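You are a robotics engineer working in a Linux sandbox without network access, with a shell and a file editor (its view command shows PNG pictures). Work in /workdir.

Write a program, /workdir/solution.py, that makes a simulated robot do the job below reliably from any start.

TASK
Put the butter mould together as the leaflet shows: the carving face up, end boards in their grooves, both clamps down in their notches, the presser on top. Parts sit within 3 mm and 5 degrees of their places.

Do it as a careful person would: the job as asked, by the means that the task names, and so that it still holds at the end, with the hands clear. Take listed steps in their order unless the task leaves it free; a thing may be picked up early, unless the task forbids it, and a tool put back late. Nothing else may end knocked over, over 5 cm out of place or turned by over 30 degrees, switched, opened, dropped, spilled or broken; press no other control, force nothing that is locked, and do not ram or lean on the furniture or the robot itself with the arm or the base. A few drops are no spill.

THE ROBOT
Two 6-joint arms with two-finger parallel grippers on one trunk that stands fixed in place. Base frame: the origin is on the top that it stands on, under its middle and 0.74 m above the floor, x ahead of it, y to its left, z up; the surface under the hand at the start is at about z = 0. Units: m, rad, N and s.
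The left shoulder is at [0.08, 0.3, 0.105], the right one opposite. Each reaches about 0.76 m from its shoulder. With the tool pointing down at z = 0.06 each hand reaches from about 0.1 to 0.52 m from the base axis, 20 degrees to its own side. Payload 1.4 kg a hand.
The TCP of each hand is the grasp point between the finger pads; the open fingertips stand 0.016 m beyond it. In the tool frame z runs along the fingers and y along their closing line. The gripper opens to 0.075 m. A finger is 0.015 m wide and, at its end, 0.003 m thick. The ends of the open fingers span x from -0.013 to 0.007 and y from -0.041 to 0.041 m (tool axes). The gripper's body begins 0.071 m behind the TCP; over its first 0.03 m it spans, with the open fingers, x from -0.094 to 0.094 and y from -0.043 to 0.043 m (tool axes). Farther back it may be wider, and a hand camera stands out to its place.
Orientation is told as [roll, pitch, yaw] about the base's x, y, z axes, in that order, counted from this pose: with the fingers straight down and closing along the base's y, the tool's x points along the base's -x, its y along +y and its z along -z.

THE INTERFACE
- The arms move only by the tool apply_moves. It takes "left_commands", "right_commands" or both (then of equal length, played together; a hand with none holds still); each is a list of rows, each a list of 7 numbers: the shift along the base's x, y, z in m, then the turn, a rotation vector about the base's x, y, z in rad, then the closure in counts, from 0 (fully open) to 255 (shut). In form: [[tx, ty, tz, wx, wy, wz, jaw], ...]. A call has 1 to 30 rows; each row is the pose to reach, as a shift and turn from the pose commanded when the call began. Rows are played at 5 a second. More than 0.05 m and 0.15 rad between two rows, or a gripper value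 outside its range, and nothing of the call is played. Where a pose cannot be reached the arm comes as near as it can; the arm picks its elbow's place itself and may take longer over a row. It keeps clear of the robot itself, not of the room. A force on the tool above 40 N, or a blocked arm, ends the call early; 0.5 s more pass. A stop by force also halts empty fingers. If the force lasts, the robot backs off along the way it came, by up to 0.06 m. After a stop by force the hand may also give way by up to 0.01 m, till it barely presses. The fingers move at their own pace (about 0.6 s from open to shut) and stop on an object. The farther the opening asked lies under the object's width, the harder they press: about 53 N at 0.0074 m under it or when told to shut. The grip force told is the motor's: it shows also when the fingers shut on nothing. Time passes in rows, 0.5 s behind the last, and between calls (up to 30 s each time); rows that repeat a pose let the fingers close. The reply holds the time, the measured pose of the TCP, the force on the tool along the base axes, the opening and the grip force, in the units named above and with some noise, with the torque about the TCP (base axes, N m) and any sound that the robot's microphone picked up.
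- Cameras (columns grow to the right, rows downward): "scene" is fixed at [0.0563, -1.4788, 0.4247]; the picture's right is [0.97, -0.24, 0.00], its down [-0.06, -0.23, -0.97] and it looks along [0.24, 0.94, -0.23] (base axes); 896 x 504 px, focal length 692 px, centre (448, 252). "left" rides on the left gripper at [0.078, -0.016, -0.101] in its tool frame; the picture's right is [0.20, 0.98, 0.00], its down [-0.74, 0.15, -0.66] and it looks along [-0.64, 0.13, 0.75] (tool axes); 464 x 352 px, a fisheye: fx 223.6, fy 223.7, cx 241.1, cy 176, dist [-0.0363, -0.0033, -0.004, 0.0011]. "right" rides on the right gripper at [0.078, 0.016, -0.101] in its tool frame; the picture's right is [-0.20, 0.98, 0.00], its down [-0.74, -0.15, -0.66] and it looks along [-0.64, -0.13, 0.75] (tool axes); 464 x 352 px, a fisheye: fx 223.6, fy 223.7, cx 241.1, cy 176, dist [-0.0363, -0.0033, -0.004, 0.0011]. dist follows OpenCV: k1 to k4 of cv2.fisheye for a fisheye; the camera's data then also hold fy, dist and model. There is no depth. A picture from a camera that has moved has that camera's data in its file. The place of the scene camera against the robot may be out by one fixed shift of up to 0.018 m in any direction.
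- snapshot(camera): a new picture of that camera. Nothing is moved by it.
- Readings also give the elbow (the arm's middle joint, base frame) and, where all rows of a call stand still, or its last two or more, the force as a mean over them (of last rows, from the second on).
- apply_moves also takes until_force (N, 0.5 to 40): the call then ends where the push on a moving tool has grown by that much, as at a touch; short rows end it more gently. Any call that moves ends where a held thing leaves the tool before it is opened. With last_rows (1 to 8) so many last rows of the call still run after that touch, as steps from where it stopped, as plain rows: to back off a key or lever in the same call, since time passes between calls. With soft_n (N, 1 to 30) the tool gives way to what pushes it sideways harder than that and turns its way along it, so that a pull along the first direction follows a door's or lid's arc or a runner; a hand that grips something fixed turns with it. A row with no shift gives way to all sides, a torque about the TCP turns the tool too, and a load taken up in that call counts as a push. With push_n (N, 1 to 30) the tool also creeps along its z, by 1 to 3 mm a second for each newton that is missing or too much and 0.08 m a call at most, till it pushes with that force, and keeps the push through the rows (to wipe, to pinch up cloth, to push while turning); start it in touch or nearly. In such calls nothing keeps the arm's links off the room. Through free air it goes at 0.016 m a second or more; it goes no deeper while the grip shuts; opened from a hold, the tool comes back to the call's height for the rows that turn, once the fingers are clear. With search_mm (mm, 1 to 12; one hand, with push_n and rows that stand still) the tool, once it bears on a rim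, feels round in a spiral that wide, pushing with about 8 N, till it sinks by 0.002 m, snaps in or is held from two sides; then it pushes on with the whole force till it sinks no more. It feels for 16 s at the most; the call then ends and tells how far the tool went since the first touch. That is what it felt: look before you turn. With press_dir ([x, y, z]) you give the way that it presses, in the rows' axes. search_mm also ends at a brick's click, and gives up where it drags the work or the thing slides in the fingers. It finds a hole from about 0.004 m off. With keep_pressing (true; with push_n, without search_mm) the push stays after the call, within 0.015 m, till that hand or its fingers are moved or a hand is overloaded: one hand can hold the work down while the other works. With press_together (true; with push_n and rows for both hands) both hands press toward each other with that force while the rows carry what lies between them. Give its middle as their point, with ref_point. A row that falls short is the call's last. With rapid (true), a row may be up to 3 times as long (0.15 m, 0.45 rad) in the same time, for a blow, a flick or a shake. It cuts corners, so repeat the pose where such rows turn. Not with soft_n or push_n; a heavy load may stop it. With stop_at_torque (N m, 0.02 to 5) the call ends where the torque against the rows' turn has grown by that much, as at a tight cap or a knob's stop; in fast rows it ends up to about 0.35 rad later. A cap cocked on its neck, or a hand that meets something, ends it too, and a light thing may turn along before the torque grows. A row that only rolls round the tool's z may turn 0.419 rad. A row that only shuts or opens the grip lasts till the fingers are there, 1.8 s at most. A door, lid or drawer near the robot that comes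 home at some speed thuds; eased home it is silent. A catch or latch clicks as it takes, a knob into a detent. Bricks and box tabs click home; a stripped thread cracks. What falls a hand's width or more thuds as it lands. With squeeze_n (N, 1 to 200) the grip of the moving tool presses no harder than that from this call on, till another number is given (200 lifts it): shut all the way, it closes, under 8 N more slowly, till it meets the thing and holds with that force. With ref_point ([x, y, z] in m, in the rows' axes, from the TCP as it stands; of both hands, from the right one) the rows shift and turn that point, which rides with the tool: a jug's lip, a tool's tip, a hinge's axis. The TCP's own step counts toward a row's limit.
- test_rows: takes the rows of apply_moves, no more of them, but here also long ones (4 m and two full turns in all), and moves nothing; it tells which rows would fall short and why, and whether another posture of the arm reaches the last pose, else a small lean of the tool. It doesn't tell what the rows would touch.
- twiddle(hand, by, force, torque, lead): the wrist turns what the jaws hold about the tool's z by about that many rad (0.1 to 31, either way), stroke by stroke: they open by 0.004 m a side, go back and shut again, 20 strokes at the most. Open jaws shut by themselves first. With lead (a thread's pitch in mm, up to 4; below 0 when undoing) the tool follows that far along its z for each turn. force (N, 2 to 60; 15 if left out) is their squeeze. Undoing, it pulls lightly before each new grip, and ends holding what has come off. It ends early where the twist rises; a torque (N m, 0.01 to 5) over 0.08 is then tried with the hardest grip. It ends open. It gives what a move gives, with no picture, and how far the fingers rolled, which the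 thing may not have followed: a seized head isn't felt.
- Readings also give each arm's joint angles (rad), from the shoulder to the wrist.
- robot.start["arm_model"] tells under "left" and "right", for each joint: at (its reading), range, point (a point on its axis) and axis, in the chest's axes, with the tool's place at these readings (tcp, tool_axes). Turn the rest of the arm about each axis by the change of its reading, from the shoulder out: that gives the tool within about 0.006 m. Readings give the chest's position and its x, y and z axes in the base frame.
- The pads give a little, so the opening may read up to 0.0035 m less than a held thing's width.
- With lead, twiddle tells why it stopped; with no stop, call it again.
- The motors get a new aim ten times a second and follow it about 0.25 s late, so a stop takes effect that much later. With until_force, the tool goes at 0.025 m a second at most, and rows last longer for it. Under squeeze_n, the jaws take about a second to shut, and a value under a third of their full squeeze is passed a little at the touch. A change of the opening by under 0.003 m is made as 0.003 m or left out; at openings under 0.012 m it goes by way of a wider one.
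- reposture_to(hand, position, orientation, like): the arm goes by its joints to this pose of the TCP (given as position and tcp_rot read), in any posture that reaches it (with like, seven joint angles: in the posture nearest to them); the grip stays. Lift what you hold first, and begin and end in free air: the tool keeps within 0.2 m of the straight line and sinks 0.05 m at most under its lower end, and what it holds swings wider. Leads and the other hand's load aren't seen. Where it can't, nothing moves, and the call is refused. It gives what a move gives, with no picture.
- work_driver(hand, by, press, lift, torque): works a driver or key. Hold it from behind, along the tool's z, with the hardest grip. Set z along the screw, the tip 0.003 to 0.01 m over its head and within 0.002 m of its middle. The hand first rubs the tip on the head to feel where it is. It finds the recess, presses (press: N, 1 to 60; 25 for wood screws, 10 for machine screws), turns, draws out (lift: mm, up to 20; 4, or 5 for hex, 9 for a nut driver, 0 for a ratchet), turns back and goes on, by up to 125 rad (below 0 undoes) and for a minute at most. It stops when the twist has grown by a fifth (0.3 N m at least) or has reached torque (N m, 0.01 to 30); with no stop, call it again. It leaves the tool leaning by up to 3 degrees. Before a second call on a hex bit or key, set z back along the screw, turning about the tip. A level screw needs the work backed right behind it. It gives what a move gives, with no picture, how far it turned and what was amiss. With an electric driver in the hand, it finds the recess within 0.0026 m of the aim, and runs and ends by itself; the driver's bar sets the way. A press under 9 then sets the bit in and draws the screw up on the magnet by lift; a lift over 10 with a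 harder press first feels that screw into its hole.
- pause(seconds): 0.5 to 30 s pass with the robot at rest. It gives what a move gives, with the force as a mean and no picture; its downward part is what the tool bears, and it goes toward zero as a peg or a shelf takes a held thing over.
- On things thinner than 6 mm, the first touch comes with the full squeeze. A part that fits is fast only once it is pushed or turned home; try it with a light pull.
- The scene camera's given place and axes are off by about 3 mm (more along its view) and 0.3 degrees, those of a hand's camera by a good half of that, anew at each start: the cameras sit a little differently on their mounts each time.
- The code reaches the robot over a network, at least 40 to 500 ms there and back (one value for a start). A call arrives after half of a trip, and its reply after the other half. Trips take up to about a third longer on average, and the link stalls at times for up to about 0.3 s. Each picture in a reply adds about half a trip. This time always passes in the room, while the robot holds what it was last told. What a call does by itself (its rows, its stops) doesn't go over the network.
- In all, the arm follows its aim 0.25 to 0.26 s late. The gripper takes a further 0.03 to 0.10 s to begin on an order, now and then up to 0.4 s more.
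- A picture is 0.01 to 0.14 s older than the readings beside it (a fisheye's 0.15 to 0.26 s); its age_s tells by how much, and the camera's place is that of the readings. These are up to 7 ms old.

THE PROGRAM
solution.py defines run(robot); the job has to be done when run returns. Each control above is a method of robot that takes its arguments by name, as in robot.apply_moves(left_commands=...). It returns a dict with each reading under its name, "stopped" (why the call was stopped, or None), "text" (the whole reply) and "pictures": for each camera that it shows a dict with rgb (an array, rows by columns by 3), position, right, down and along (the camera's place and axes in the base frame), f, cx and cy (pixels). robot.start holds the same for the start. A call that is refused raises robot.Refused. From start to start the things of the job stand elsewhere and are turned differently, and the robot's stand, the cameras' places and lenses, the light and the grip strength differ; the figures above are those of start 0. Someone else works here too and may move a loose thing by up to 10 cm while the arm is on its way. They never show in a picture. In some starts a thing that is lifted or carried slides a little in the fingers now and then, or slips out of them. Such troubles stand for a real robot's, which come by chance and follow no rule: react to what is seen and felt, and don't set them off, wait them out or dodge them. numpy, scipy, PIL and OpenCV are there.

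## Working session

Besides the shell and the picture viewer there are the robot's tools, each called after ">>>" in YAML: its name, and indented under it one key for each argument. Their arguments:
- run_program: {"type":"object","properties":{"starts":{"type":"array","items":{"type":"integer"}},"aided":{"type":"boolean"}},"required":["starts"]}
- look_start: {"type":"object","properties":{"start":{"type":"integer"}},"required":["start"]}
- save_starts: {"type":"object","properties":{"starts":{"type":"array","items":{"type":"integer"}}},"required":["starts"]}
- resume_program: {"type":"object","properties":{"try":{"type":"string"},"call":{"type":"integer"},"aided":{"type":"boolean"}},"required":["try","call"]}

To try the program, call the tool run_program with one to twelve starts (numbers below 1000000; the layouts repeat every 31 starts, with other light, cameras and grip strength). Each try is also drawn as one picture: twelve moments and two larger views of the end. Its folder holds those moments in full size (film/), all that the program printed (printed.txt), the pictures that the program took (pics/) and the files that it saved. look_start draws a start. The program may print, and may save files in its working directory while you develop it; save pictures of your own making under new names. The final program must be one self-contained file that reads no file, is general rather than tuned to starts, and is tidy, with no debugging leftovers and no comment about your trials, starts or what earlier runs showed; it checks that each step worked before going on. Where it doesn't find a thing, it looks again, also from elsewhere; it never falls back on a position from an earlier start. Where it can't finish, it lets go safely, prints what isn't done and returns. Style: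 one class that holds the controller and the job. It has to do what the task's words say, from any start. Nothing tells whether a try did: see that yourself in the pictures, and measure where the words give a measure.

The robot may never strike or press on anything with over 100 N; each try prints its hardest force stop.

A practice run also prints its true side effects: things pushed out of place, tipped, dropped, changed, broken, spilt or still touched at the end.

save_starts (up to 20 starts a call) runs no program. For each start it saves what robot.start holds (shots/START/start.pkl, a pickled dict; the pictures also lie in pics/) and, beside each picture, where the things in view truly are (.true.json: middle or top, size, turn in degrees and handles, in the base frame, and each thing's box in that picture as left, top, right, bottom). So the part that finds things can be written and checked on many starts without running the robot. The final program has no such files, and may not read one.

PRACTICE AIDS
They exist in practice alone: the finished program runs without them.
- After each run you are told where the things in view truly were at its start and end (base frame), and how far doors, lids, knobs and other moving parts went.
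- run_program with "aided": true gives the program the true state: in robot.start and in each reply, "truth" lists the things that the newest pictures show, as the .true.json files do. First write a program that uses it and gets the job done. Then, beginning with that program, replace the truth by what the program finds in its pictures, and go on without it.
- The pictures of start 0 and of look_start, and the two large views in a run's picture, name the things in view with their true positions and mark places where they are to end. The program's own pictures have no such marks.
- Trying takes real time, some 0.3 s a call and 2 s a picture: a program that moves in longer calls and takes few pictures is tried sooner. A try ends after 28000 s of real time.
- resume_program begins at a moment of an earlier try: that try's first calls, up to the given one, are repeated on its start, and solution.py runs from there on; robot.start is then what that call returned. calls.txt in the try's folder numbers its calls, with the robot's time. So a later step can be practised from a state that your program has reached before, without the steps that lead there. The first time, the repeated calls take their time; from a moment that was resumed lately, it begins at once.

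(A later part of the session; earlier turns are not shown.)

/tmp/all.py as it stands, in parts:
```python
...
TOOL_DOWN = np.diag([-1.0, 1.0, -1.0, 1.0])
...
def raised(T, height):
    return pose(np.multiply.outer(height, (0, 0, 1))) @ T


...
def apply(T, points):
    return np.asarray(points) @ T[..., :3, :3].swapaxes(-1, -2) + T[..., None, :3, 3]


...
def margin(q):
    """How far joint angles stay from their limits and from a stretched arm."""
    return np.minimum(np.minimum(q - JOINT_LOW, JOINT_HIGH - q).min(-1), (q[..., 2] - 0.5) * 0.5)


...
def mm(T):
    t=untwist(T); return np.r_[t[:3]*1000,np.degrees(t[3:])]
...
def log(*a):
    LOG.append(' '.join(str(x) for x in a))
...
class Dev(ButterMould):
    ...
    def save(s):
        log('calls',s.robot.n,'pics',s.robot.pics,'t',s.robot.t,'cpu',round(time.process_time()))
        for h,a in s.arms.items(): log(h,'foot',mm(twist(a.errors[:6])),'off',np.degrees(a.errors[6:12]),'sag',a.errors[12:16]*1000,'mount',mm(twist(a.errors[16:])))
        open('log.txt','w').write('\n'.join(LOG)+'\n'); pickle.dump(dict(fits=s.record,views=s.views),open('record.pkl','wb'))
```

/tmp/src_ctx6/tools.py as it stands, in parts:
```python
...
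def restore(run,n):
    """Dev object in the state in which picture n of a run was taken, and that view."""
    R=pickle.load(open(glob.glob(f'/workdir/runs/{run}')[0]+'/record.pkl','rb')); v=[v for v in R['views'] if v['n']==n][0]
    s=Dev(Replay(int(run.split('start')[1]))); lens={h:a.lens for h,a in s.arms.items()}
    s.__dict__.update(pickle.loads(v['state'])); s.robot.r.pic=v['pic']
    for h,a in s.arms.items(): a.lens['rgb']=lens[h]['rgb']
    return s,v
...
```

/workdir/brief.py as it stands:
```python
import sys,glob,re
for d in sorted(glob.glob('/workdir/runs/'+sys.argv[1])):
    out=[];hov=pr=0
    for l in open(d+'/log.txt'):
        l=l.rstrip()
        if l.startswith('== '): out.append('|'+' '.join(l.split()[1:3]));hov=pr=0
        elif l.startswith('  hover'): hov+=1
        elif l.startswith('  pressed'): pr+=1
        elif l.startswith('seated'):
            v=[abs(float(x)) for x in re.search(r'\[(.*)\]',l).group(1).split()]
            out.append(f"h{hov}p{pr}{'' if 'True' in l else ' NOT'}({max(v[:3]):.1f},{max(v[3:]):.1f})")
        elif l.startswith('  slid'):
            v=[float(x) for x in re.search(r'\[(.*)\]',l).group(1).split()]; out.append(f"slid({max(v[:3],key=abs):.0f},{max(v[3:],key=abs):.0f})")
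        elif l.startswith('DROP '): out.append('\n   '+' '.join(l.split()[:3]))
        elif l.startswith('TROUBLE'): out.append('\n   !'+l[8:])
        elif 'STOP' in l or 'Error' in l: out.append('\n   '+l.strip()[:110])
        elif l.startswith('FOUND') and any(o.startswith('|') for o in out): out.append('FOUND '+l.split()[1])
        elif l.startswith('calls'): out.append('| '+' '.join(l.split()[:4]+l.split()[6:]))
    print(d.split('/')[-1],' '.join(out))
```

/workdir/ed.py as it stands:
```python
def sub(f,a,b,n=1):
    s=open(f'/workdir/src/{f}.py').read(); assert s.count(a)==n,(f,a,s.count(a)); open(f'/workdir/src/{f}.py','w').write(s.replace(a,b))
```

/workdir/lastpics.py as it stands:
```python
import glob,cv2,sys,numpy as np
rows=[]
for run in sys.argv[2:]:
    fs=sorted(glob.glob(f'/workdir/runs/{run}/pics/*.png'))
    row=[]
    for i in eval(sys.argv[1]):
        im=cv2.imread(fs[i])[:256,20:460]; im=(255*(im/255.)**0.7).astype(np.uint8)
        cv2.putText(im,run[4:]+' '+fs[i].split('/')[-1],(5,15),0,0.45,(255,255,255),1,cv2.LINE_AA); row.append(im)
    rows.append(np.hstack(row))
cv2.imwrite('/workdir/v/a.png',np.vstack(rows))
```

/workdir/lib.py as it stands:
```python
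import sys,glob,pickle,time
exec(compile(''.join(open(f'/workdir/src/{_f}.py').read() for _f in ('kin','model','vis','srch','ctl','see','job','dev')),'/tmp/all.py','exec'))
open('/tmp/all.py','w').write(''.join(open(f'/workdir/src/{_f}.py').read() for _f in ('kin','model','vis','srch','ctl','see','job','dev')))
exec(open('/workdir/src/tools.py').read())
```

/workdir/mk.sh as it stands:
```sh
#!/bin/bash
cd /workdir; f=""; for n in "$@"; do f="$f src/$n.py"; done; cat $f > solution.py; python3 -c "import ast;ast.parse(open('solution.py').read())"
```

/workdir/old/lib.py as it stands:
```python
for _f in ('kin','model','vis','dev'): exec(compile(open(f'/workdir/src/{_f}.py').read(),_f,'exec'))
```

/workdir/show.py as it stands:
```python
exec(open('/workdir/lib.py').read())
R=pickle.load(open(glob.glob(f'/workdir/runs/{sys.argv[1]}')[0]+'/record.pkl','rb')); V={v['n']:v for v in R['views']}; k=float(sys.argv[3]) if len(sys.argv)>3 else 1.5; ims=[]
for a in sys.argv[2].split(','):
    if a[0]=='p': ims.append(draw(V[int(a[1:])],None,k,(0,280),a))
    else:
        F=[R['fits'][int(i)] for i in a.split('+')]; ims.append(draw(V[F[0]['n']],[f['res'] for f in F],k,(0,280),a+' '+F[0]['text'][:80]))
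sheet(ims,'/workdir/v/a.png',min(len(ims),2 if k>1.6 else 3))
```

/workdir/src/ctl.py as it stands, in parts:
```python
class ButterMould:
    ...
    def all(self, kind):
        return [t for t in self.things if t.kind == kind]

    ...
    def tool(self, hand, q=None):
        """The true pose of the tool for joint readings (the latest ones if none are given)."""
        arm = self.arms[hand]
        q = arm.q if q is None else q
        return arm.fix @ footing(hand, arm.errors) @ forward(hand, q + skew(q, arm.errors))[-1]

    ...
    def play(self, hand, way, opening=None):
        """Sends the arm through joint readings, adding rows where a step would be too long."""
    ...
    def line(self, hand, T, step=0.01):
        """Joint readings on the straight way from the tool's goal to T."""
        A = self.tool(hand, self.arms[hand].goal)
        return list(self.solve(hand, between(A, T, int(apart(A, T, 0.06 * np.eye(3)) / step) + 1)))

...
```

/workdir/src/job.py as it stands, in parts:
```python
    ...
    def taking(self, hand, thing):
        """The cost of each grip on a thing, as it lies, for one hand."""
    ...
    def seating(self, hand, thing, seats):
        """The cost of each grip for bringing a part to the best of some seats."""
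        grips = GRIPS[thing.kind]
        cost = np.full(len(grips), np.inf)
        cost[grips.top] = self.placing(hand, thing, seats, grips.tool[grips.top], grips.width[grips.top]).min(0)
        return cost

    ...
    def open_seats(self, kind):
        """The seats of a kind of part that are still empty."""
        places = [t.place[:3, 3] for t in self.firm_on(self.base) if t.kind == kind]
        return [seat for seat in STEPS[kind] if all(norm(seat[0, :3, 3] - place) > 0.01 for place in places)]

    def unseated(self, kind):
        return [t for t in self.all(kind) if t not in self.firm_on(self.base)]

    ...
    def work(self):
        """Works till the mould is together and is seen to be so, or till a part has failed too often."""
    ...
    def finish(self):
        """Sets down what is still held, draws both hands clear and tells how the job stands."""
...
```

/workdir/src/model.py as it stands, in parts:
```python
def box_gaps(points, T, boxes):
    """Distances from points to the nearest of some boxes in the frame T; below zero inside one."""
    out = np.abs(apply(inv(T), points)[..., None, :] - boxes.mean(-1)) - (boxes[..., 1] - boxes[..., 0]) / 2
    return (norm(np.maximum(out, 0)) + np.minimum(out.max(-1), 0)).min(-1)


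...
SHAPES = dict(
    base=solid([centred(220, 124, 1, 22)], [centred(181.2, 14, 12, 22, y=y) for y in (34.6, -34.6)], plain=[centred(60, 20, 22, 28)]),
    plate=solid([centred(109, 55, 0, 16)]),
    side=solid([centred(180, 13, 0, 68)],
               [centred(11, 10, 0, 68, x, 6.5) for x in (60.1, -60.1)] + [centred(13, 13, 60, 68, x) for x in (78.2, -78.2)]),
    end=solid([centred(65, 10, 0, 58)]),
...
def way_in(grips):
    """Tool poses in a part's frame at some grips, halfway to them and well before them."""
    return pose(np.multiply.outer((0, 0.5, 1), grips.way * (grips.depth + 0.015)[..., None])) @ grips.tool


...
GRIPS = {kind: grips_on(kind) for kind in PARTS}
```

View /workdir/v/a.png

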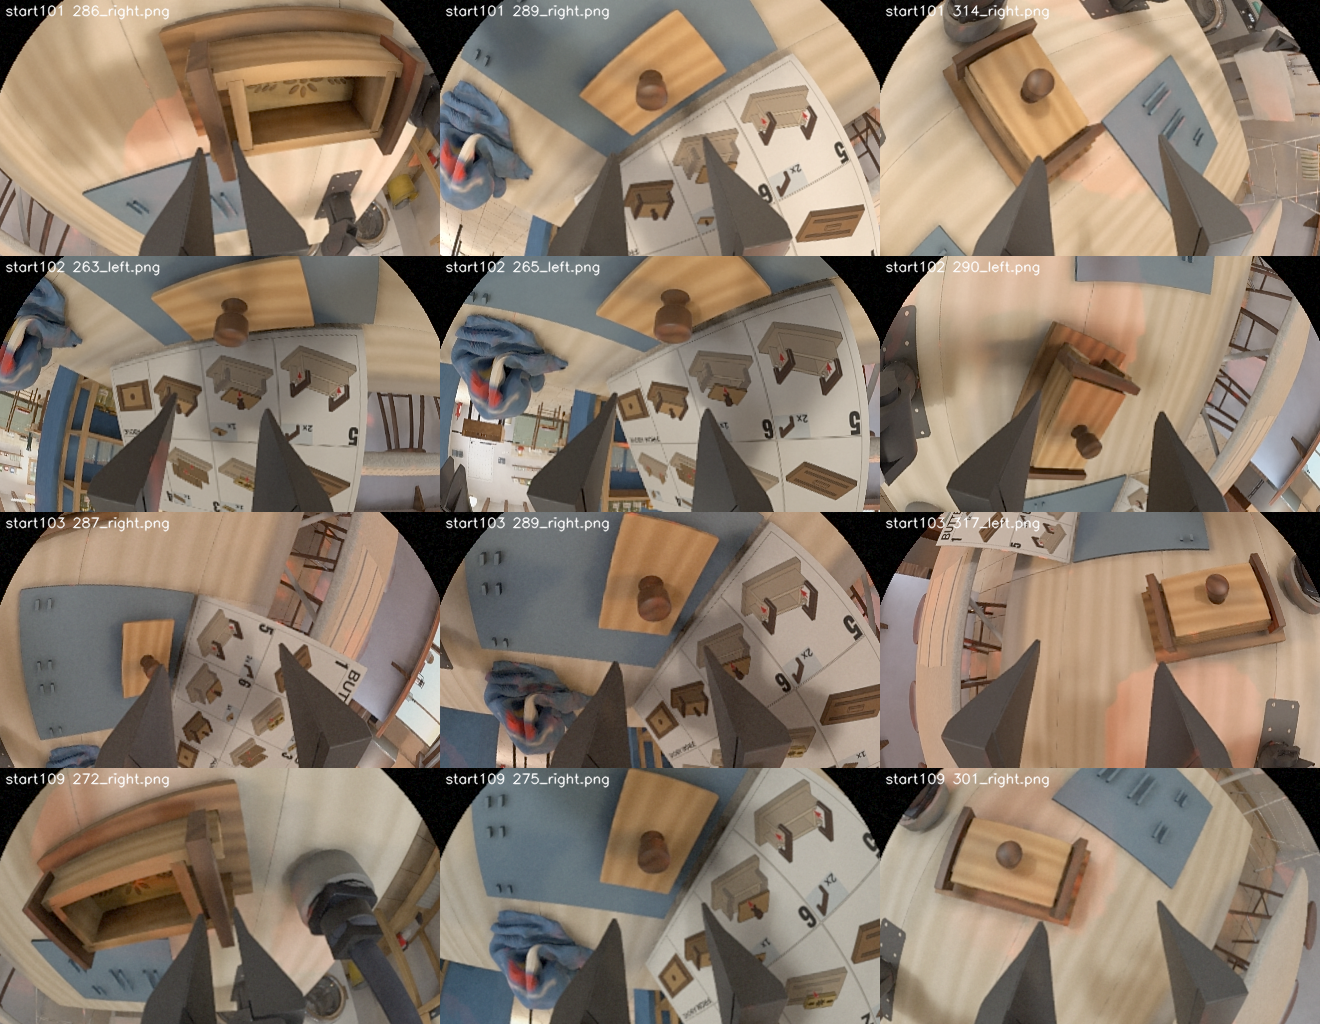

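```bash
cd /workdir && python3 lastpics.py '(-14,-13,-12)' 019_start102 019_start103 && cp v/a.png v/b.png && python3 lastpics.py '(-11,-10,-16)' 019_start102 019_start103 && python3 -c "
import cv2,numpy as np
cv2.imwrite('v/a.png',np.vstack([cv2.imread('v/b.png'),cv2.imread('v/a.png')]))"; sed -n 1,3p runs/019_start101/calls.txt | cut -c1-200; cat runs/019_start101/printed.txt
```

```text
1 1.1 s apply_moves
2 2.1 s reposture_to
3 5.1 s apply_moves
Trying again, as the clamp is not where it was
Trying again, as the clamp is not where it was
The butter mould is together.
```

View /workdir/v/a.png

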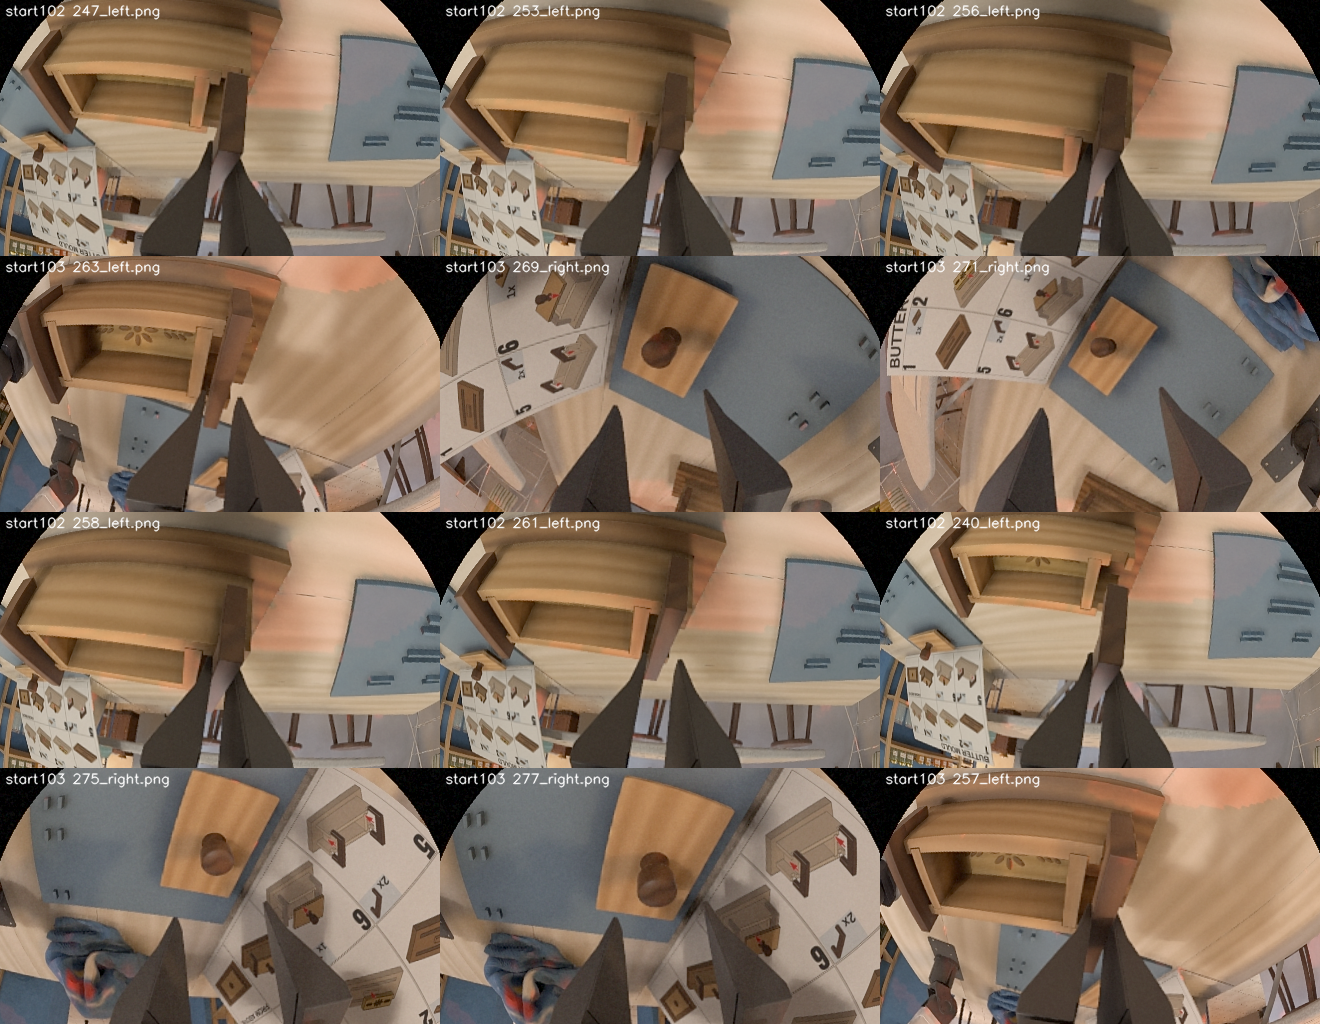

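```bash
cd /workdir && python3 lastpics.py '(-30,-29,-28)' 019_start101 && cp v/a.png v/b.png && python3 - <<'EOF'
import glob,cv2,numpy as np
fs=sorted(glob.glob('/workdir/runs/019_start101/pics/*.png'))[-34:-9]
ims=[]
for f in fs:
    im=cv2.imread(f)[:256,20:460]; im=(255*(im/255.)**0.7).astype(np.uint8); im=cv2.resize(im,None,fx=.7,fy=.7,interpolation=cv2.INTER_AREA)
    cv2.putText(im,f.split('/')[-1],(5,15),0,0.45,(255,255,255),1,cv2.LINE_AA); ims.append(im)
cv2.imwrite('/workdir/v/a.png',np.vstack([np.hstack(ims[i:i+5]) for i in range(0,25,5)]))
EOF
```

```text
(no output)
```

View /workdir/v/a.png

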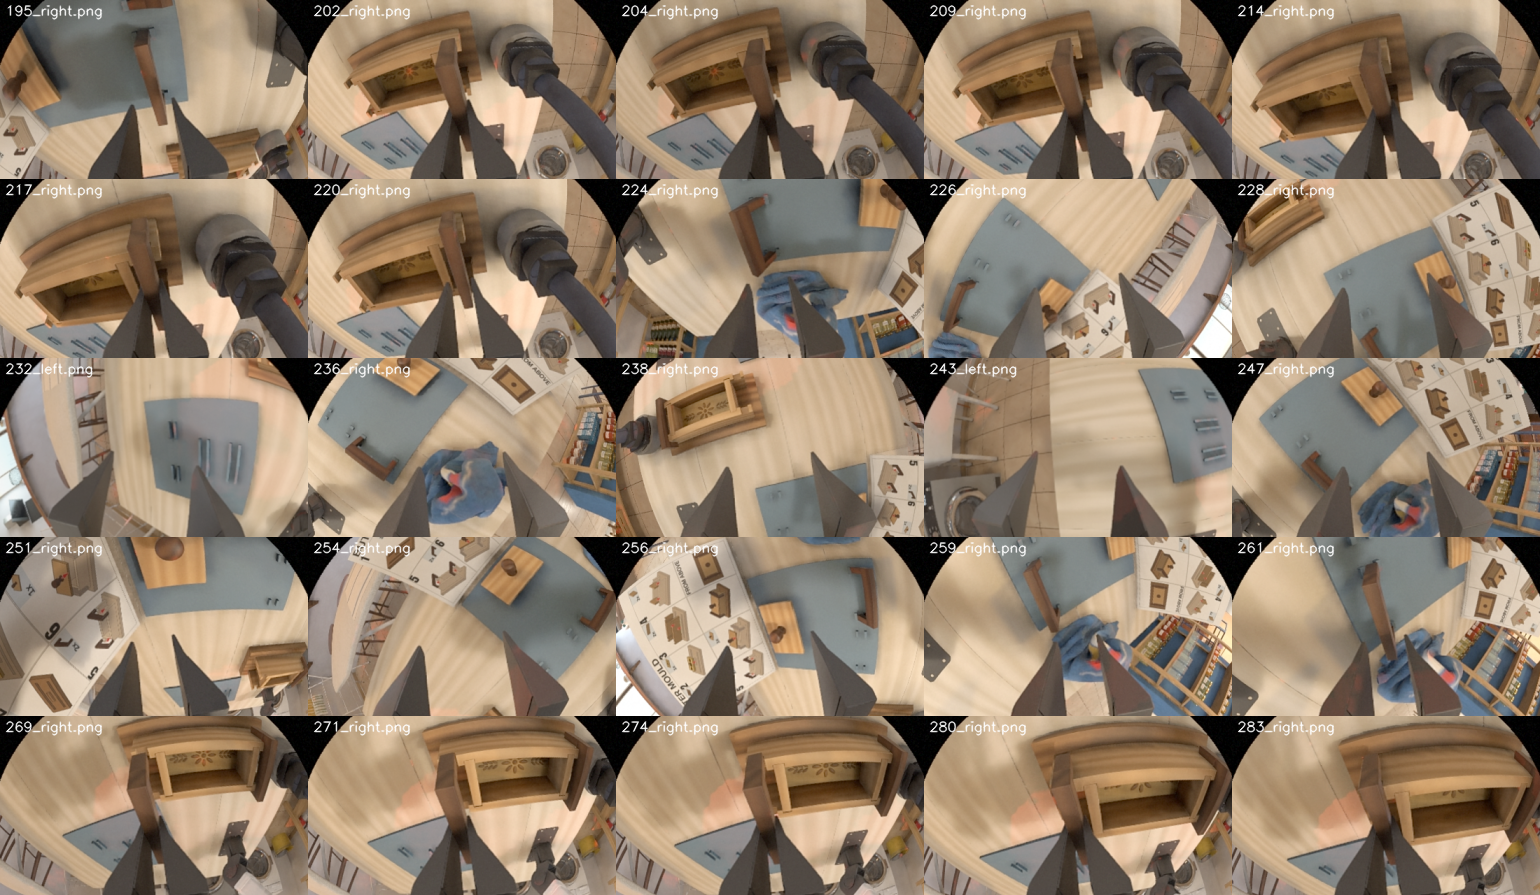

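```bash
cd /workdir && cp solution.py final_v1.py && cp -r src /tmp/src_v1 && ./mk.sh kin model vis srch ctl see job dev exp7
```

```text
(no output)
```

>>> run_program:
  starts: [101,102]
  aided: true

```text
start 101: the program ran to its end; ended at 608 s after 250 calls; force stops 0; side effects: none; picture: runs/020_start101/film.png
truly, at the start (base frame, m): butter mould base middle [0.24, -0.055, 0.014], turned 174.0 degrees; grooved mould side middle [0.295, 0.234, 0.042], turned 99.0 degrees; mould end board middle [0.433, 0.316, 0.037], turned -81.0 degrees; mould clamp middle [0.28, -0.269, 0.034], turned -90.0 degrees; grooved mould side middle [0.364, 0.246, 0.042], turned 99.0 degrees; mould end board middle [0.452, 0.202, 0.037], turned -81.0 degrees; mould clamp middle [0.28, -0.401, 0.034], turned -90.0 degrees; carved print plate middle [0.334, -0.424, 0.016], turned 91.0 degrees; butter presser middle [0.458, -0.335, 0.038], turned -90.0 degrees; mould side board middle [0.388, 0.25, 0.009], turned -81.0 degrees; mould presser board middle [0.38, -0.335, 0.008], turned -90.0 degrees; butter mould leaflet middle [0.633, -0.393, 0.133], turned -90.0 degrees; small blue t-shirt middle [0.325, -0.595, 0.035], its own corners (two of the hem, then the upper outer ends) [[0.258, -0.595, 0.002], [0.313, -0.592, 0.002], [0.359, -0.69, 0.001], [0.271, -0.518, 0.001]], the middle of its top edge [0.43, -0.607, 0.004], 21% lying open
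truly, at the end (base frame, m): butter mould base middle [0.184, 0.004, 0.014], turned -179.0 degrees; grooved mould side middle [0.183, 0.038, 0.046], turned -179.0 degrees; mould end board middle [0.123, 0.002, 0.051], turned -89.0 degrees; mould clamp middle [0.106, 0.002, 0.068], turned -89.0 degrees; grooved mould side middle [0.185, -0.031, 0.046], turned 1.0 degrees; mould end board middle [0.244, 0.005, 0.051], turned -88.0 degrees; mould clamp middle [0.262, 0.005, 0.068], turned 91.0 degrees; carved print plate middle [0.183, 0.004, 0.03], turned 1.0 degrees; butter presser middle [0.185, 0.004, 0.098], turned 2.0 degrees; small blue t-shirt middle [0.325, -0.595, 0.035], its own corners (two of the hem, then the upper outer ends) [[0.258, -0.595, 0.002], [0.313, -0.592, 0.002], [0.359, -0.69, 0.001], [0.271, -0.518, 0.001]], the middle of its top edge [0.43, -0.607, 0.004], 21% lying open; mould presser board middle [0.381, -0.335, 0.008], turned -90.0 degrees; mould side board middle [0.388, 0.25, 0.009], turned -81.0 degrees; butter mould leaflet middle [0.633, -0.393, 0.133], turned -90.0 degrees
Trying again, as the clamp is not where it was
Trying again, as the clamp is not where it was
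The butter mould is together.

start 102: the program ran to its end; ended at 703 s after 285 calls; force stops 0; side effects: none; picture: runs/020_start102/film.png
truly, at the start (base frame, m): butter mould base middle [0.306, 0.24, 0.014], turned 70.0 degrees; grooved mould side middle [0.317, 0.563, 0.042], turned 102.0 degrees; mould end board middle [0.452, 0.65, 0.037], turned -78.0 degrees; mould clamp middle [0.28, -0.069, 0.034], turned -90.0 degrees; grooved mould side middle [0.386, 0.578, 0.042], turned 102.0 degrees; mould end board middle [0.476, 0.537, 0.037], turned -78.0 degrees; mould clamp middle [0.28, -0.201, 0.034], turned -90.0 degrees; carved print plate middle [0.355, -0.135, 0.016], turned -90.0 degrees; butter presser middle [0.458, -0.135, 0.038], turned -90.0 degrees; small blue t-shirt middle [0.325, -0.395, 0.035], its own corners (two of the hem, then the upper outer ends) [[0.258, -0.395, 0.002], [0.313, -0.392, 0.002], [0.359, -0.49, 0.001], [0.271, -0.318, 0.001]], the middle of its top edge [0.43, -0.407, 0.004], 21% lying open; mould presser board middle [0.38, -0.135, 0.008], turned -90.0 degrees; mould side board middle [0.41, 0.583, 0.009], turned -78.0 degrees; butter mould leaflet middle [0.631, -0.221, 0.133], turned -90.0 degrees
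truly, at the end (base frame, m): butter mould base middle [0.203, 0.092, 0.014], turned -166.0 degrees; grooved mould side middle [0.195, 0.126, 0.046], turned -166.0 degrees; mould clamp middle [0.279, 0.111, 0.068], turned -76.0 degrees; grooved mould side middle [0.212, 0.059, 0.046], turned 14.0 degrees; mould end board middle [0.262, 0.106, 0.051], turned 104.0 degrees; mould clamp middle [0.128, 0.074, 0.068], turned -76.0 degrees; butter presser middle [0.203, 0.093, 0.098], turned 14.0 degrees; small blue t-shirt middle [0.325, -0.395, 0.035], its own corners (two of the hem, then the upper outer ends) [[0.258, -0.395, 0.002], [0.313, -0.392, 0.002], [0.359, -0.49, 0.001], [0.271, -0.318, 0.001]], the middle of its top edge [0.43, -0.407, 0.004], 21% lying open; mould side board middle [0.411, 0.583, 0.009], turned -78.0 degrees; mould presser board middle [0.38, -0.135, 0.008], turned -90.0 degrees; butter mould leaflet middle [0.631, -0.221, 0.133], turned -90.0 degrees
Trying again, as the side slipped out of the left hand
The butter mould is together.
```

```bash
cd /workdir && awk '/== clamp/{n++} n>=2' runs/020_start101/log.txt | cut -c1-190 | head -60; grep -n 'truth clamp' runs/020_start101/log.txt | head -4; grep -n 'FOUND\|tray?' runs/020_start101/log.txt | cut -c1-170
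```

```text
== clamp right cost 0.04 grip [-0.    0.    0.05  0.   -0.26  0.  ] 0.034 @ 182
  fit 188 pic 52 call 185 right tray:0.76/25 clamp:0.28/23 s 7.5 d [-2.19 -1.44 -2.29 -0.16  0.14 -0.15]
  fit 189 pic 52 call 185 right tray:0.76/25 s 14.5 d [-1.57 -1.   -1.78 -0.09  0.16 -0.28]
  fit 190 pic 52 call 185 right clamp:0.26/23 s -6.2 d [ 0.06  0.64 -0.02 -0.49  0.04 -0.13]
  fit 191 pic 52 call 185 right clamp:0.32/23 s -4.9 d [-5.85  0.4  -1.17 -1.29 -2.26 -0.97]
  fit 192 pic 52 call 185 right clamp:0.26/23 s -6.2 d [ 0.06  0.64 -0.02 -0.49  0.04 -0.13]
  fit 193 pic 52 call 185 right clamp:0.32/23 s -4.9 d [-5.85  0.4  -1.17 -1.29 -2.26 -0.97]
TROUBLE the clamp is not where it was @ 185
  fit 194 pic 53 call 187 right tray:0.97/30 s 26.1 d [-0.31 -1.52 -0.25 -0.15  0.07  0.02]
  fit 195 pic 53 call 187 right presser:0.93/17 s 11.6 d [-1.21  1.39  0.96 -0.48 -0.83  0.08]
  fit 196 pic 53 call 187 right presser:0.93/17 s 14.5 d [-2.03  1.89  0.9  -0.13 -0.82  0.09]
  clamp? match 0.89 cover 33 score 19 colour 0.83 room 17 @ 187
FOUND clamp [ 277.72 -413.76   35.8    23.59  -20.65  -88.78] @ 187
== clamp right cost 0.04 grip [-0.    0.    0.05  0.   -0.26  0.  ] 0.034 @ 187
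  fit 202 pic 54 call 189 right tray:1.00/18 s 16.5 d [-0.28  1.17  0.33 -0.2  -0.12  0.08]
  fit 203 pic 54 call 189 right clamp:0.55/44 s 6.0 d [-0.52 -0.56 -0.34 -0.31 -0.31  0.47]
  fit 204 pic 54 call 189 right clamp:0.71/48 s 14.5 d [-9.96 -0.88 -2.38  0.05 -3.97  1.35]
TROUBLE the clamp is not where it was @ 189
  fit 205 pic 55 call 191 right tray:0.97/36 s 30.7 d [ 0.53  0.18  0.63 -0.21 -0.1  -0.01]
  clamp? match 0.63 cover 26 score 7 colour 0.70 room 16 @ 191
  clamp? match 0.77 cover 12 score 5 colour 1.00 room -3 @ 191
  clamp? match 0.70 cover 12 score 4 colour 0.94 room 32 @ 191
  clamp? match 0.69 cover 10 score 4 colour 1.00 room -4 @ 191
  clamp? match 0.53 cover 12 score 2 colour 1.00 room 1 @ 191
no clamp [ 277.72 -413.76   35.8    23.59  -20.65  -88.78] @ 191
  fit 211 pic 56 call 193 right tray:1.00/17 s 16.3 d [ 0.06 -0.29  0.31  0.25 -0.02 -0.15]
  clamp? match 0.90 cover 35 score 22 colour 0.91 room -1 @ 193
FOUND clamp [ 288.78 -415.85   20.98   26.55  -32.63  -86.  ] @ 193
== clamp right cost 0.04 grip [-0.    0.    0.05  0.   -0.26  0.  ] 0.034 @ 193
  fit 217 pic 57 call 195 right tray:1.00/19 s 18.1 d [-0.46  0.27 -0.08  0.09 -0.04 -0.02]
  fit 218 pic 57 call 195 right clamp:0.66/47 s 9.3 d [-0.32 -2.09 -0.08  0.05 -0.73 -0.27]
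  fit 219 pic 57 call 195 right clamp:0.95/44 s 26.5 d [-6.75 -5.28 -8.49  0.02  1.97 -1.79]
  fit 220 pic 58 call 197 right tray:0.96/26 s 21.5 d [ 0.    0.16 -0.35  0.17  0.06 -0.01]
  fit 221 pic 58 call 197 right clamp:0.98/40 s 30.7 d [-0.14  0.12  0.42  0.07  0.   -0.29]
  fit 222 pic 58 call 197 right clamp:0.98/40 s 31.0 d [-1.17  0.11  1.3  -0.1   0.48 -0.41]
  at grip @ 199 [-1.31  1.47  0.4  -0.08 -0.07 -0.16] w 0.034 F [-0.5, -0.6, -0.1] bias [-0.1  0.1 -0.1 -0.1  0.1 -0.1]
  gripped @ 200 [-1.65  1.12  0.32 -0.01 -0.15 -0.21] w 0.011 F [0.2, -1.1, -0.2] bias [-0.1  0.1 -0.1 -0.1  0.1 -0.1]
   truth clamp [260.  -1. 139.] yaw 90.0 tilt 1
  fit 223 pic 59 call 204 right clamp:0.98/28 s 17.6 d [-0.41 -0.02  0.18 -0.54  0.18  0.02]
  fit 224 pic 59 call 204 right clamp:0.98/28 s 17.2 d [-2.06  0.1   0.25 -0.42  1.25 -0.26]
  fit 225 pic 59 call 204 right base:0.88/44 side:0.96/39 side:0.98/37 end:1.00/8 end:1.00/8 clamp:0.92/40 plate:0.99/15 s 109.0 d [-0.21  0.53 -0.65 -0.01 -0.12 -0.11]
   truth clamp [261.   3. 126.] yaw 91.0 tilt 1
  fit 226 pic 60 call 206 right clamp:0.91/28 s 15.4 d [-0.44  0.04  0.2  -0.5   0.21  0.07]
  fit 227 pic 60 call 206 right clamp:0.92/28 s 15.5 d [-0.99  0.14  0.84 -0.55  0.34  0.04]
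  fit 228 pic 60 call 206 right base:0.90/42 side:0.97/39 side:1.00/37 end:1.00/11 end:1.00/9 clamp:0.93/39 plate:0.96/14 s 111.6 d [-0.21  0.06 -0.24  0.    0.06 -0.04]
   truth clamp [261.   3. 111.] yaw 91.0 tilt 1
  fit 229 pic 61 call 211 right clamp:0.92/28 s 14.7 d [-0.33 -0.04  0.13 -0.48  0.07 -0.02]
  fit 230 pic 61 call 211 right clamp:0.92/28 s 15.2 d [-0.74  0.07  0.85 -0.56  0.02  0.01]
  fit 231 pic 61 call 211 right base:0.83/55 side:0.98/38 side:0.98/38 end:1.00/11 end:0.99/9 clamp:0.93/39 plate:0.93/14 s 112.5 d [-0.22 -0.22  0.16  0.02 -0.01  0.05]
  hover @ 211 [-0.2   0.48 42.03  0.04 -0.19 -0.01] w 0.011 F [-1.1, -1.4, -1.4] bias [-0.   0.1 -0.1 -0.1  0.   0. ]
  sunk to 0.030 @ 212 [-0.06 -0.48 27.76  0.09  0.34 -0.13] w 0.011 F [-2.9, -4.3, -2.7] bias [-0.   0.1 -0.1 -0.1  0.   0. ]
   truth clamp [260.   5.  79.] yaw 91.0 tilt 1
  fit 232 pic 62 call 216 right clamp:0.84/28 s 10.2 d [-0.38  0.    0.04 -0.56  0.02  0.01]
  fit 233 pic 62 call 216 right clamp:0.84/29 s 11.3 d [-2.02  0.55  2.62 -0.27  1.67  0.19]
  fit 234 pic 62 call 216 right base:0.91/73 side:0.96/34 side:0.94/38 end:1.00/11 end:1.00/14 clamp:0.96/29 plate:1.00/14 s 125.5 d [ 0.93 -0.05  0.62 -0.13  0.08 -0.09]
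  hover @ 216 [ 1.46  1.81 10.28 -0.07 -0.14 -0.23] w 0.011 F [0.8, 1.4, -0.5] bias [ 0.1  0.  -0.1  0.2 -0.1  0. ]
  sunk to 0.000 @ 217 [ 0.87  0.07  0.96 -0.   -0.09  0.21] w 0.011 F [-0.8, -0.2, -1.5] bias [ 0.1  0.  -0.1  0.2 -0.1  0. ]
  sunk to -0.004 @ 218 [ 1.73 -0.08 -1.48 -0.24 -0.33  0.21] w 0.011 F [-0.8, 0.0, 0.2] bias [ 0.1  0.  -0.1  0.2 -0.1  0. ]
   truth clamp [262.   5.  68.] yaw 91.0 tilt 0
  fit 235 pic 63 call 219 right clamp:0.89/23 s 9.5 d [-0.08  0.18  0.02 -0.05 -0.16 -0.16]
4:   truth clamp [ 280. -269.   34.] yaw -90.0 tilt 0
7:   truth clamp [ 280. -401.   34.] yaw -90.0 tilt 0
55:   truth clamp [ 268. -401.   32.] yaw -90.0 tilt 38
225:   truth clamp [104.  -3. 139.] yaw -89.0 tilt 0
15:FOUND rack [390.32 236.89   0.     0.     0.   -84.43] @ 7
18:  tray? [0.91 1.   1.  ] [30.   20.09  7.08] score 47 @ 10
19:  tray? [0.91 1.   1.  ] [30.   20.95  7.08] score 48 @ 10
20:  tray? [0.91 1.   1.  ] [30.   20.95  7.08] score 48 @ 10
21:FOUND tray [ 385.87 -334.25   -0.     -0.     -0.    -91.46] @ 10
24:FOUND presser [ 472.99 -337.71   -4.4     7.11   -5.18  -91.43] @ 10
27:FOUND plate [ 337.46 -421.8    10.19    3.39   -1.45   90.01] @ 10
34:FOUND base [242.95 -56.16   0.     0.     0.    -6.11] @ 12
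267:FOUND clamp [ 277.72 -413.76   35.8    23.59  -20.65  -88.78] @ 187
282:FOUND clamp [ 288.78 -415.85   20.98   26.55  -32.63  -86.  ] @ 193
```

```bash
cd /workdir && sed -n 35,62p runs/020_start101/log.txt | cut -c1-190; python3 brief.py '020_start102' | cut -c1-700; grep -h 'truth' runs/01[5-8]_*/log.txt runs/020*/log.txt | wc -l; python3 - <<'EOF'
import glob,re
for f in sorted(glob.glob('/workdir/runs/0[12][05678]_*/log.txt')):
    if f.split('/')[-2][:3] in('010','025'): continue
    task=''
    for l in open(f):
        if l.startswith('== '): task=' '.join(l.split()[1:3])
        m=re.match(r'\s+truth (\w+) \[\s*(\S+)\s+(\S+)\s+(\S+?)\] yaw (\S+) tilt (\S+)',l)
        if m and m[1] in('side','end','clamp','plate','presser') and float(m[4])<50 and float(m[6])>6 and not task.startswith(m[1]): print(f.split('/')[-2],task,'|',l.strip())
EOF
```

```text
== base left cost 0.42 to [ 0.19  0.    0.    0.    0.   -0.  ] @ 12
  fit 54 pic 4 call 15 left base:0.99/124 s 86.9 d [-16.4  -13.02   4.8   -1.03   3.42  -4.03]
  fit 55 pic 5 call 17 left base:0.95/141 s 83.6 d [ 2.14 -0.07 -0.7  -0.06 -0.24 -0.11]
  at grip @ 19 [ 1.17 -0.99  0.72  0.1   0.11  0.06] w 0.066 F [0.7, -7.0, 1.5] bias [-0.   0.  -0.   0.   0.1 -0.1]
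  gripped @ 20 [ 1.6  -0.72  0.53 -0.06  0.09  0.18] w 0.0553 F [0.5, -1.0, 0.3] bias [-0.   0.  -0.   0.   0.1 -0.1]
   truth base [185.   2.  14.] yaw -179.0 tilt 0
  fit 56 pic 6 call 24 left base:0.93/137 s 79.5 d [-0.56 -0.85  1.16  0.03  0.32 -0.03]
  fit 57 pic 7 call 26 left base:0.99/95 s 71.6 d [-0.    0.88 -0.31  0.19 -0.04  0.4 ]
  fit 58 pic 8 call 29 right base:0.99/156 s 110.0 d [ 0.18 -2.03 -0.5  -0.24 -0.22 -0.01]
== plate right cost 0.14 grip [0.   0.   0.02 0.   0.17 0.  ] 0.069 @ 29
  fit 59 pic 9 call 32 right tray:0.97/26 clamp:0.93/22 clamp:0.89/16 s 45.4 d [-0.01 -0.69  3.21 -0.39  0.42 -0.06]
  fit 60 pic 9 call 32 right plate:1.00/36 s 32.7 d [ 0.03 -0.56 -0.86 -0.16  1.67  0.13]
  fit 61 pic 9 call 32 right plate:1.00/33 s 31.8 d [-0.01 -0.76 -0.92 -0.98  2.8   0.07]
  carving [0.13 0.19] eye [-0.06  0.02  0.22] @ 32
  fit 62 pic 10 call 34 right tray:0.89/16 clamp:1.00/18 clamp:0.00/0 s 23.2 d [-0.61 -1.01 -1.09  0.11  0.15  0.27]
  fit 63 pic 10 call 34 right plate:1.00/33 s 30.9 d [ 0.07 -0.62  0.08 -0.33  1.27 -0.01]
  fit 64 pic 10 call 34 right plate:1.00/33 s 32.1 d [ 0.11 -0.7   0.21 -0.8   1.77 -0.07]
  carving [0.18 0.18] eye [-0.06  0.02  0.15] @ 34
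  at grip @ 36 [-0.58 -0.37  2.01 -0.25 -0.09 -0.11] w 0.069 F [-0.1, -0.1, 0.7] bias [ 0.1  0.2 -0.  -0.   0.   0. ]
  gripped @ 37 [-0.2  -0.58  2.05 -0.15 -0.05 -0.01] w 0.0545 F [1.2, 1.0, -0.3] bias [ 0.1  0.2 -0.  -0.   0.   0. ]
   truth clamp [ 268. -401.   32.] yaw -90.0 tilt 38
   truth plate [182.   4. 125.] yaw 1.0 tilt 3
  fit 65 pic 11 call 40 right plate:1.00/31 s 21.6 d [-0.7  -1.03  0.    0.07  0.01 -0.07]
  fit 66 pic 11 call 40 right plate:1.00/31 s 22.0 d [-0.78 -1.02  0.05  0.08 -0.03 -0.07]
  fit 67 pic 11 call 40 right base:0.98/52 s 39.3 d [ 3.22 -4.06 -0.77 -0.42  0.33  0.21]
   truth plate [184.   3.  56.] yaw 2.0 tilt 1
  fit 68 pic 12 call 42 right plate:1.00/31 s 17.2 d [-0.72 -0.98  0.14 -0.    0.05 -0.11]
  fit 69 pic 12 call 42 right plate:1.00/31 s 17.6 d [-0.81 -0.96  0.24  0.03  0.09 -0.11]
020_start102 |base left |plate right h1p1(0.3,0.1) |side left 
   STOP 72 stopped in row 5 (left hand): the held thing left the tool; the commanded pose is now the measured one 
   !the side slipped out of the left hand @ 72 FOUND side |side left slid(-3,3) slid(-2,2) h1p3(0.6,0.7) |side left slid(-5,-1) h3p1(0.5,0.2) |end left slid(-6,4) h1p1(0.2,0.4) |end left h1p1(0.2,0.6) |clamp right h2p1(0.6,0.3) |clamp left h2p1(0.7,0.3) |presser right slid(-2,0) h1p1(0.5,0.4) | calls 285 pics 75 cpu 65
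1751
015_start73  | truth presser [ 278. -293.   37.] yaw -149.0 tilt 9
015_start78  | truth plate [ 339. -345.   15.] yaw -132.0 tilt 7
016_start83  | truth plate [ 461. -296.   15.] yaw 6.0 tilt 14
018_start69  | truth plate [ 313. -344.   15.] yaw 73.0 tilt 7
018_start96  | truth presser [ 394. -336.   36.] yaw 7.0 tilt 12
020_start101 plate right | truth clamp [ 268. -401.   32.] yaw -90.0 tilt 38
```

```bash
cd /workdir && cat > /tmp/t12.py <<'EOF'
import os; os.chdir('/workdir')
exec(open('lib.py').read())
for n in (9,10,11):
    s,v=restore('020_start101',n)
    print(n,[ (t.kind,mm(t.T)) for t in s.things if t.kind in('clamp','plate')])
s,v=restore('020_start101',9); t=s.all('plate')[0]; G=GRIPS['plate']
take=s.taking('right',t); cost=take+s.seating('right',t,s.open_seats('plate')[0])
def dense(width,n):
    ribs = (((6, 0, 16), (6, 0, -65)), ((6, 3, 16), (6, 27, -65)), ((-9, 1.5, 16), (-55, 3, -42)), ((-2, 3, 16), (-25, 14, -55)))
    f=np.concatenate([np.linspace(a,b,n) for a,b in ribs])/1000+(0,width/2,0)
    return np.r_[f,f*(1,-1,1)]
for i in np.argsort(cost)[:14]:
    g=G[i]; T=t.T@way_in(g)
    r=[]
    for n in (8,16,64):
        P=apply(T,dense(g.opening,n)); r.append(min(box_gaps(P,c.T,SHAPES['clamp'].boxes).min() for c in s.all('clamp'))*1000)
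    print(mm(g.tool@TOOL_DOWN),round(g.opening,3),'cost',round(cost[i],3),'own',round(g.cost,3),'room',np.round(r,1))
EOF
python3 /tmp/t12.py; python3 show.py 020_start101 p10,p9 1.6
```

```text
9 [('clamp', array([ 282.05, -407.35,    8.  ,    0.11,   -0.1 ,  -91.24])), ('clamp', array([ 285.3 , -275.18,    8.01,    0.37,   -0.39,  -91.28])), ('plate', array([ 335.42, -430.86,   10.19,    3.39,   -1.45,   90.13]))]
10 [('clamp', array([ 282.85, -406.29,    8.  ,   -0.15,    0.12,  -91.37])), ('clamp', array([ 285.71, -274.78,    8.  ,    0.04,   -0.06,  -91.25])), ('plate', array([ 336.58, -430.97,    9.32,    1.96,   -0.27,   90.33]))]
11 [('clamp', array([ 282.84, -405.52,    7.97,   -0.27,    0.31,  -91.26])), ('clamp', array([ 285.6 , -274.44,    8.  ,   -0.  ,   -0.  ,  -91.28])), ('plate', array([196.38,  -3.88, 117.56,   1.26,  -1.68,   0.43]))]
[ 2.78  0.   18.65  0.   10.    0.  ] 0.069 cost 0.142 own 0.026 room [ 0.8 -1.3 -1.4]
[ -1.39   0.    18.14  -7.85   0.   179.83] 0.069 cost 0.149 own 0.013 room [ 0.1 -1.3 -1.4]
[ 4.14  0.   19.05  0.   15.    0.  ] 0.069 cost 0.151 own 0.039 room [ 1.  -1.3 -1.1]
[  0.    0.   17.5   0.    0.  180. ] 0.069 cost 0.166 own 0.0 room [-0.7 -1.4 -1.9]
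[16.65  0.   18.14  0.    5.    0.  ] 0.069 cost 0.169 own 0.051 room [ 0.7 -1.6 -1.7]
[  1.39  -0.    18.14   7.85  -0.   179.83] 0.069 cost 0.171 own 0.013 room [-0.5 -1.5 -1.8]
[ 13.87  -0.    18.14  -7.85   0.   179.83] 0.069 cost 0.173 own 0.051 room [ 0.6 -1.7 -1.6]
[ 1.39  0.   18.14  0.    5.    0.  ] 0.069 cost 0.174 own 0.013 room [-0.1 -1.2 -1.4]
[ 15.26  -0.    17.5    0.     0.   180.  ] 0.069 cost 0.179 own 0.038 room [ 0.1 -1.8 -1.9]
[  0.    0.   17.5   0.    0.  180. ] 0.063 cost 0.183 own 0.06 room [0.7 1.6 0.7]
[18.04  0.   18.65  0.   10.    0.  ] 0.069 cost 0.184 own 0.064 room [ 0.7 -1.4 -1.4]
[ 16.65  -0.    18.14   7.85  -0.   179.83] 0.069 cost 0.184 own 0.051 room [ 0.3 -1.9 -2. ]
[  2.78  -0.    18.65  15.69  -0.   179.32] 0.069 cost 0.186 own 0.026 room [-0.6 -1.6 -1.9]
[ -1.39   0.    18.14  -7.85   0.   179.83] 0.063 cost 0.187 own 0.073 room [0.9 1.7 0.9]
```

View /workdir/v/a.png

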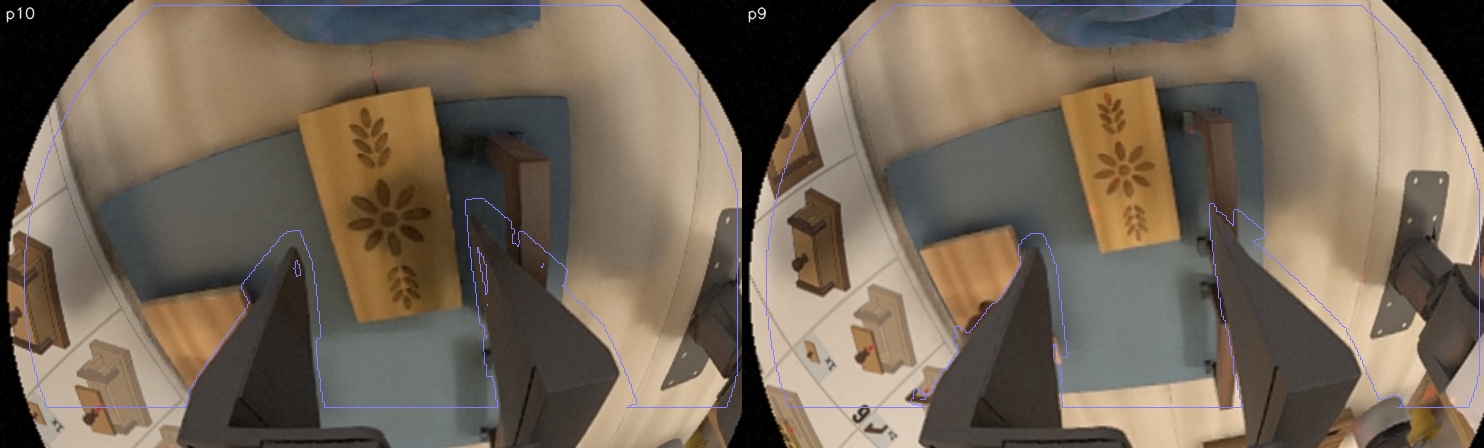

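```bash
cd /workdir && cat > /tmp/e5.py <<'EOF'
from ed import sub
sub('kin', '''for a, b in ribs])''', '''for (a, b), count in zip(ribs, (8, 22, 8, 8))])''')
sub('kin', '''np.linspace((*a, 0), (*b, 0), 8)''', '''np.linspace((*a, 0), (*b, 0), count)''')
EOF
python3 -c "import sys; sys.path.insert(0,'.'); exec(open('/tmp/e5.py').read())"; python3 /tmp/t12.py | tail -14 | head -5
cat > src/exp9.py <<'EOF'
class Dropper(Dev):
    def __init__(s,robot):
        super().__init__(robot); s.dice=np.random.default_rng(int(robot.start['pictures']['left']['rgb'].sum()))
        s.drops=list(s.dice.choice(['plate','side','side','end','end','clamp','clamp','presser'],3,replace=False)); log('DROPS',s.drops)
    def lift(s,hand):
        a=s.arms[hand]
        if a.held.kind in s.drops and s.dice.random()<(0.6 if len(s.unseated(a.held.kind))>1 else 1):
            s.drops.remove(a.held.kind); h=s.dice.uniform(0.015,0.06)
            way=s.line(hand,raised(s.tool(hand,a.goal),h),0.007)
            way=[q for q in way if margin(q)>0.01] or [a.goal]
            s.play(hand,way); log('DROP',a.held.kind,round(h,3),mm(a.held.T))
            s.play(hand,way[-1:]*3,min(a.width+s.dice.uniform(0.005,0.03),0.075)); s.play(hand,way[-1:]*3,0)
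        super().lift(hand)
def run(robot):
    s=Dropper(robot)
    try:
        s.work()
        s.finish()
    except Exception: log(traceback.format_exc()[-1200:]); print(traceback.format_exc().split('\n')[-2])
    s.save()
EOF
./mk.sh kin model vis srch ctl see job dev exp9; grep -n "DROP\|STOP" -A1 runs/018_start69/log.txt runs/020_start102/log.txt runs/016_start76/log.txt | cut -c1-250
```

```text
[ 2.78  0.   18.65  0.   10.    0.  ] 0.069 cost 0.142 own 0.026 room [ 0.8 -1.3 -1.4]
[ -1.39   0.    18.14  -7.85   0.   179.83] 0.069 cost 0.149 own 0.013 room [ 0.1 -1.3 -1.4]
[ 4.14  0.   19.05  0.   15.    0.  ] 0.069 cost 0.151 own 0.039 room [ 1.  -1.3 -1.1]
[  0.    0.   17.5   0.    0.  180. ] 0.069 cost 0.166 own 0.0 room [-0.7 -1.4 -1.9]
[16.65  0.   18.14  0.    5.    0.  ] 0.069 cost 0.169 own 0.051 room [ 0.7 -1.6 -1.7]
runs/018_start69/log.txt:51:   STOP 39 stopped in row 6 (right hand): the held thing left the tool; the commanded pose is now the measured one [[0.2541, 0.432, 0.2179], [0.3153, -0.3441, 0.1014]]
runs/018_start69/log.txt-52-TROUBLE the plate slipped out of the right hand @ 39
--
runs/018_start69/log.txt:69:   STOP 53 stopped in row 6 (right hand): the held thing left the tool; the commanded pose is now the measured one [[0.2542, 0.4318, 0.2179], [0.3107, -0.3471, 0.1034]]
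runs/018_start69/log.txt-70-TROUBLE the plate slipped out of the right hand @ 53
--
runs/020_start102/log.txt:93:   STOP 72 stopped in row 5 (left hand): the held thing left the tool; the commanded pose is now the measured one [[0.3088, 0.5736, 0.1366], [0.25, -0.4317, 0.218]]
runs/020_start102/log.txt-94-TROUBLE the side slipped out of the left hand @ 72
--
runs/016_start76/log.txt:52:   STOP 33 stopped in row 9 (right hand): the held thing left the tool; the commanded pose is now the measured one [[0.2514, 0.4309, 0.2183], [0.3689, -0.3519, 0.134]]
runs/016_start76/log.txt-53-TROUBLE the plate slipped out of the right hand @ 33
--
runs/016_start76/log.txt:106:   STOP 75 stopped in row 16 (left hand): the held thing left the tool; the commanded pose is now the measured one [[0.2925, 0.0558, 0.1766], [0.253, -0.4315, 0.2179]]
runs/016_start76/log.txt-107-   ODD 75 [('heard', 'thud')]Traceback (most recent call last):
  File "<string>", line 1, in <module>
    import sys; sys.path.insert(0,'.'); exec(open('/tmp/e5.py').read())
                                        ~~~~^^^^^^^^^^^^^^^^^^^^^^^^^^^
  File "<string>", line 2, in <module>
  File "/workdir/ed.py", line 2, in sub
    s=open(f'/workdir/src/{f}.py').read(); assert s.count(a)==n,(f,a,s.count(a)); open(f'/workdir/src/{f}.py','w').write(s.replace(a,b))
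                                                  ^^^^^^^^^^^^^
AssertionError: ('kin', 'for a, b in ribs])', 0)
```

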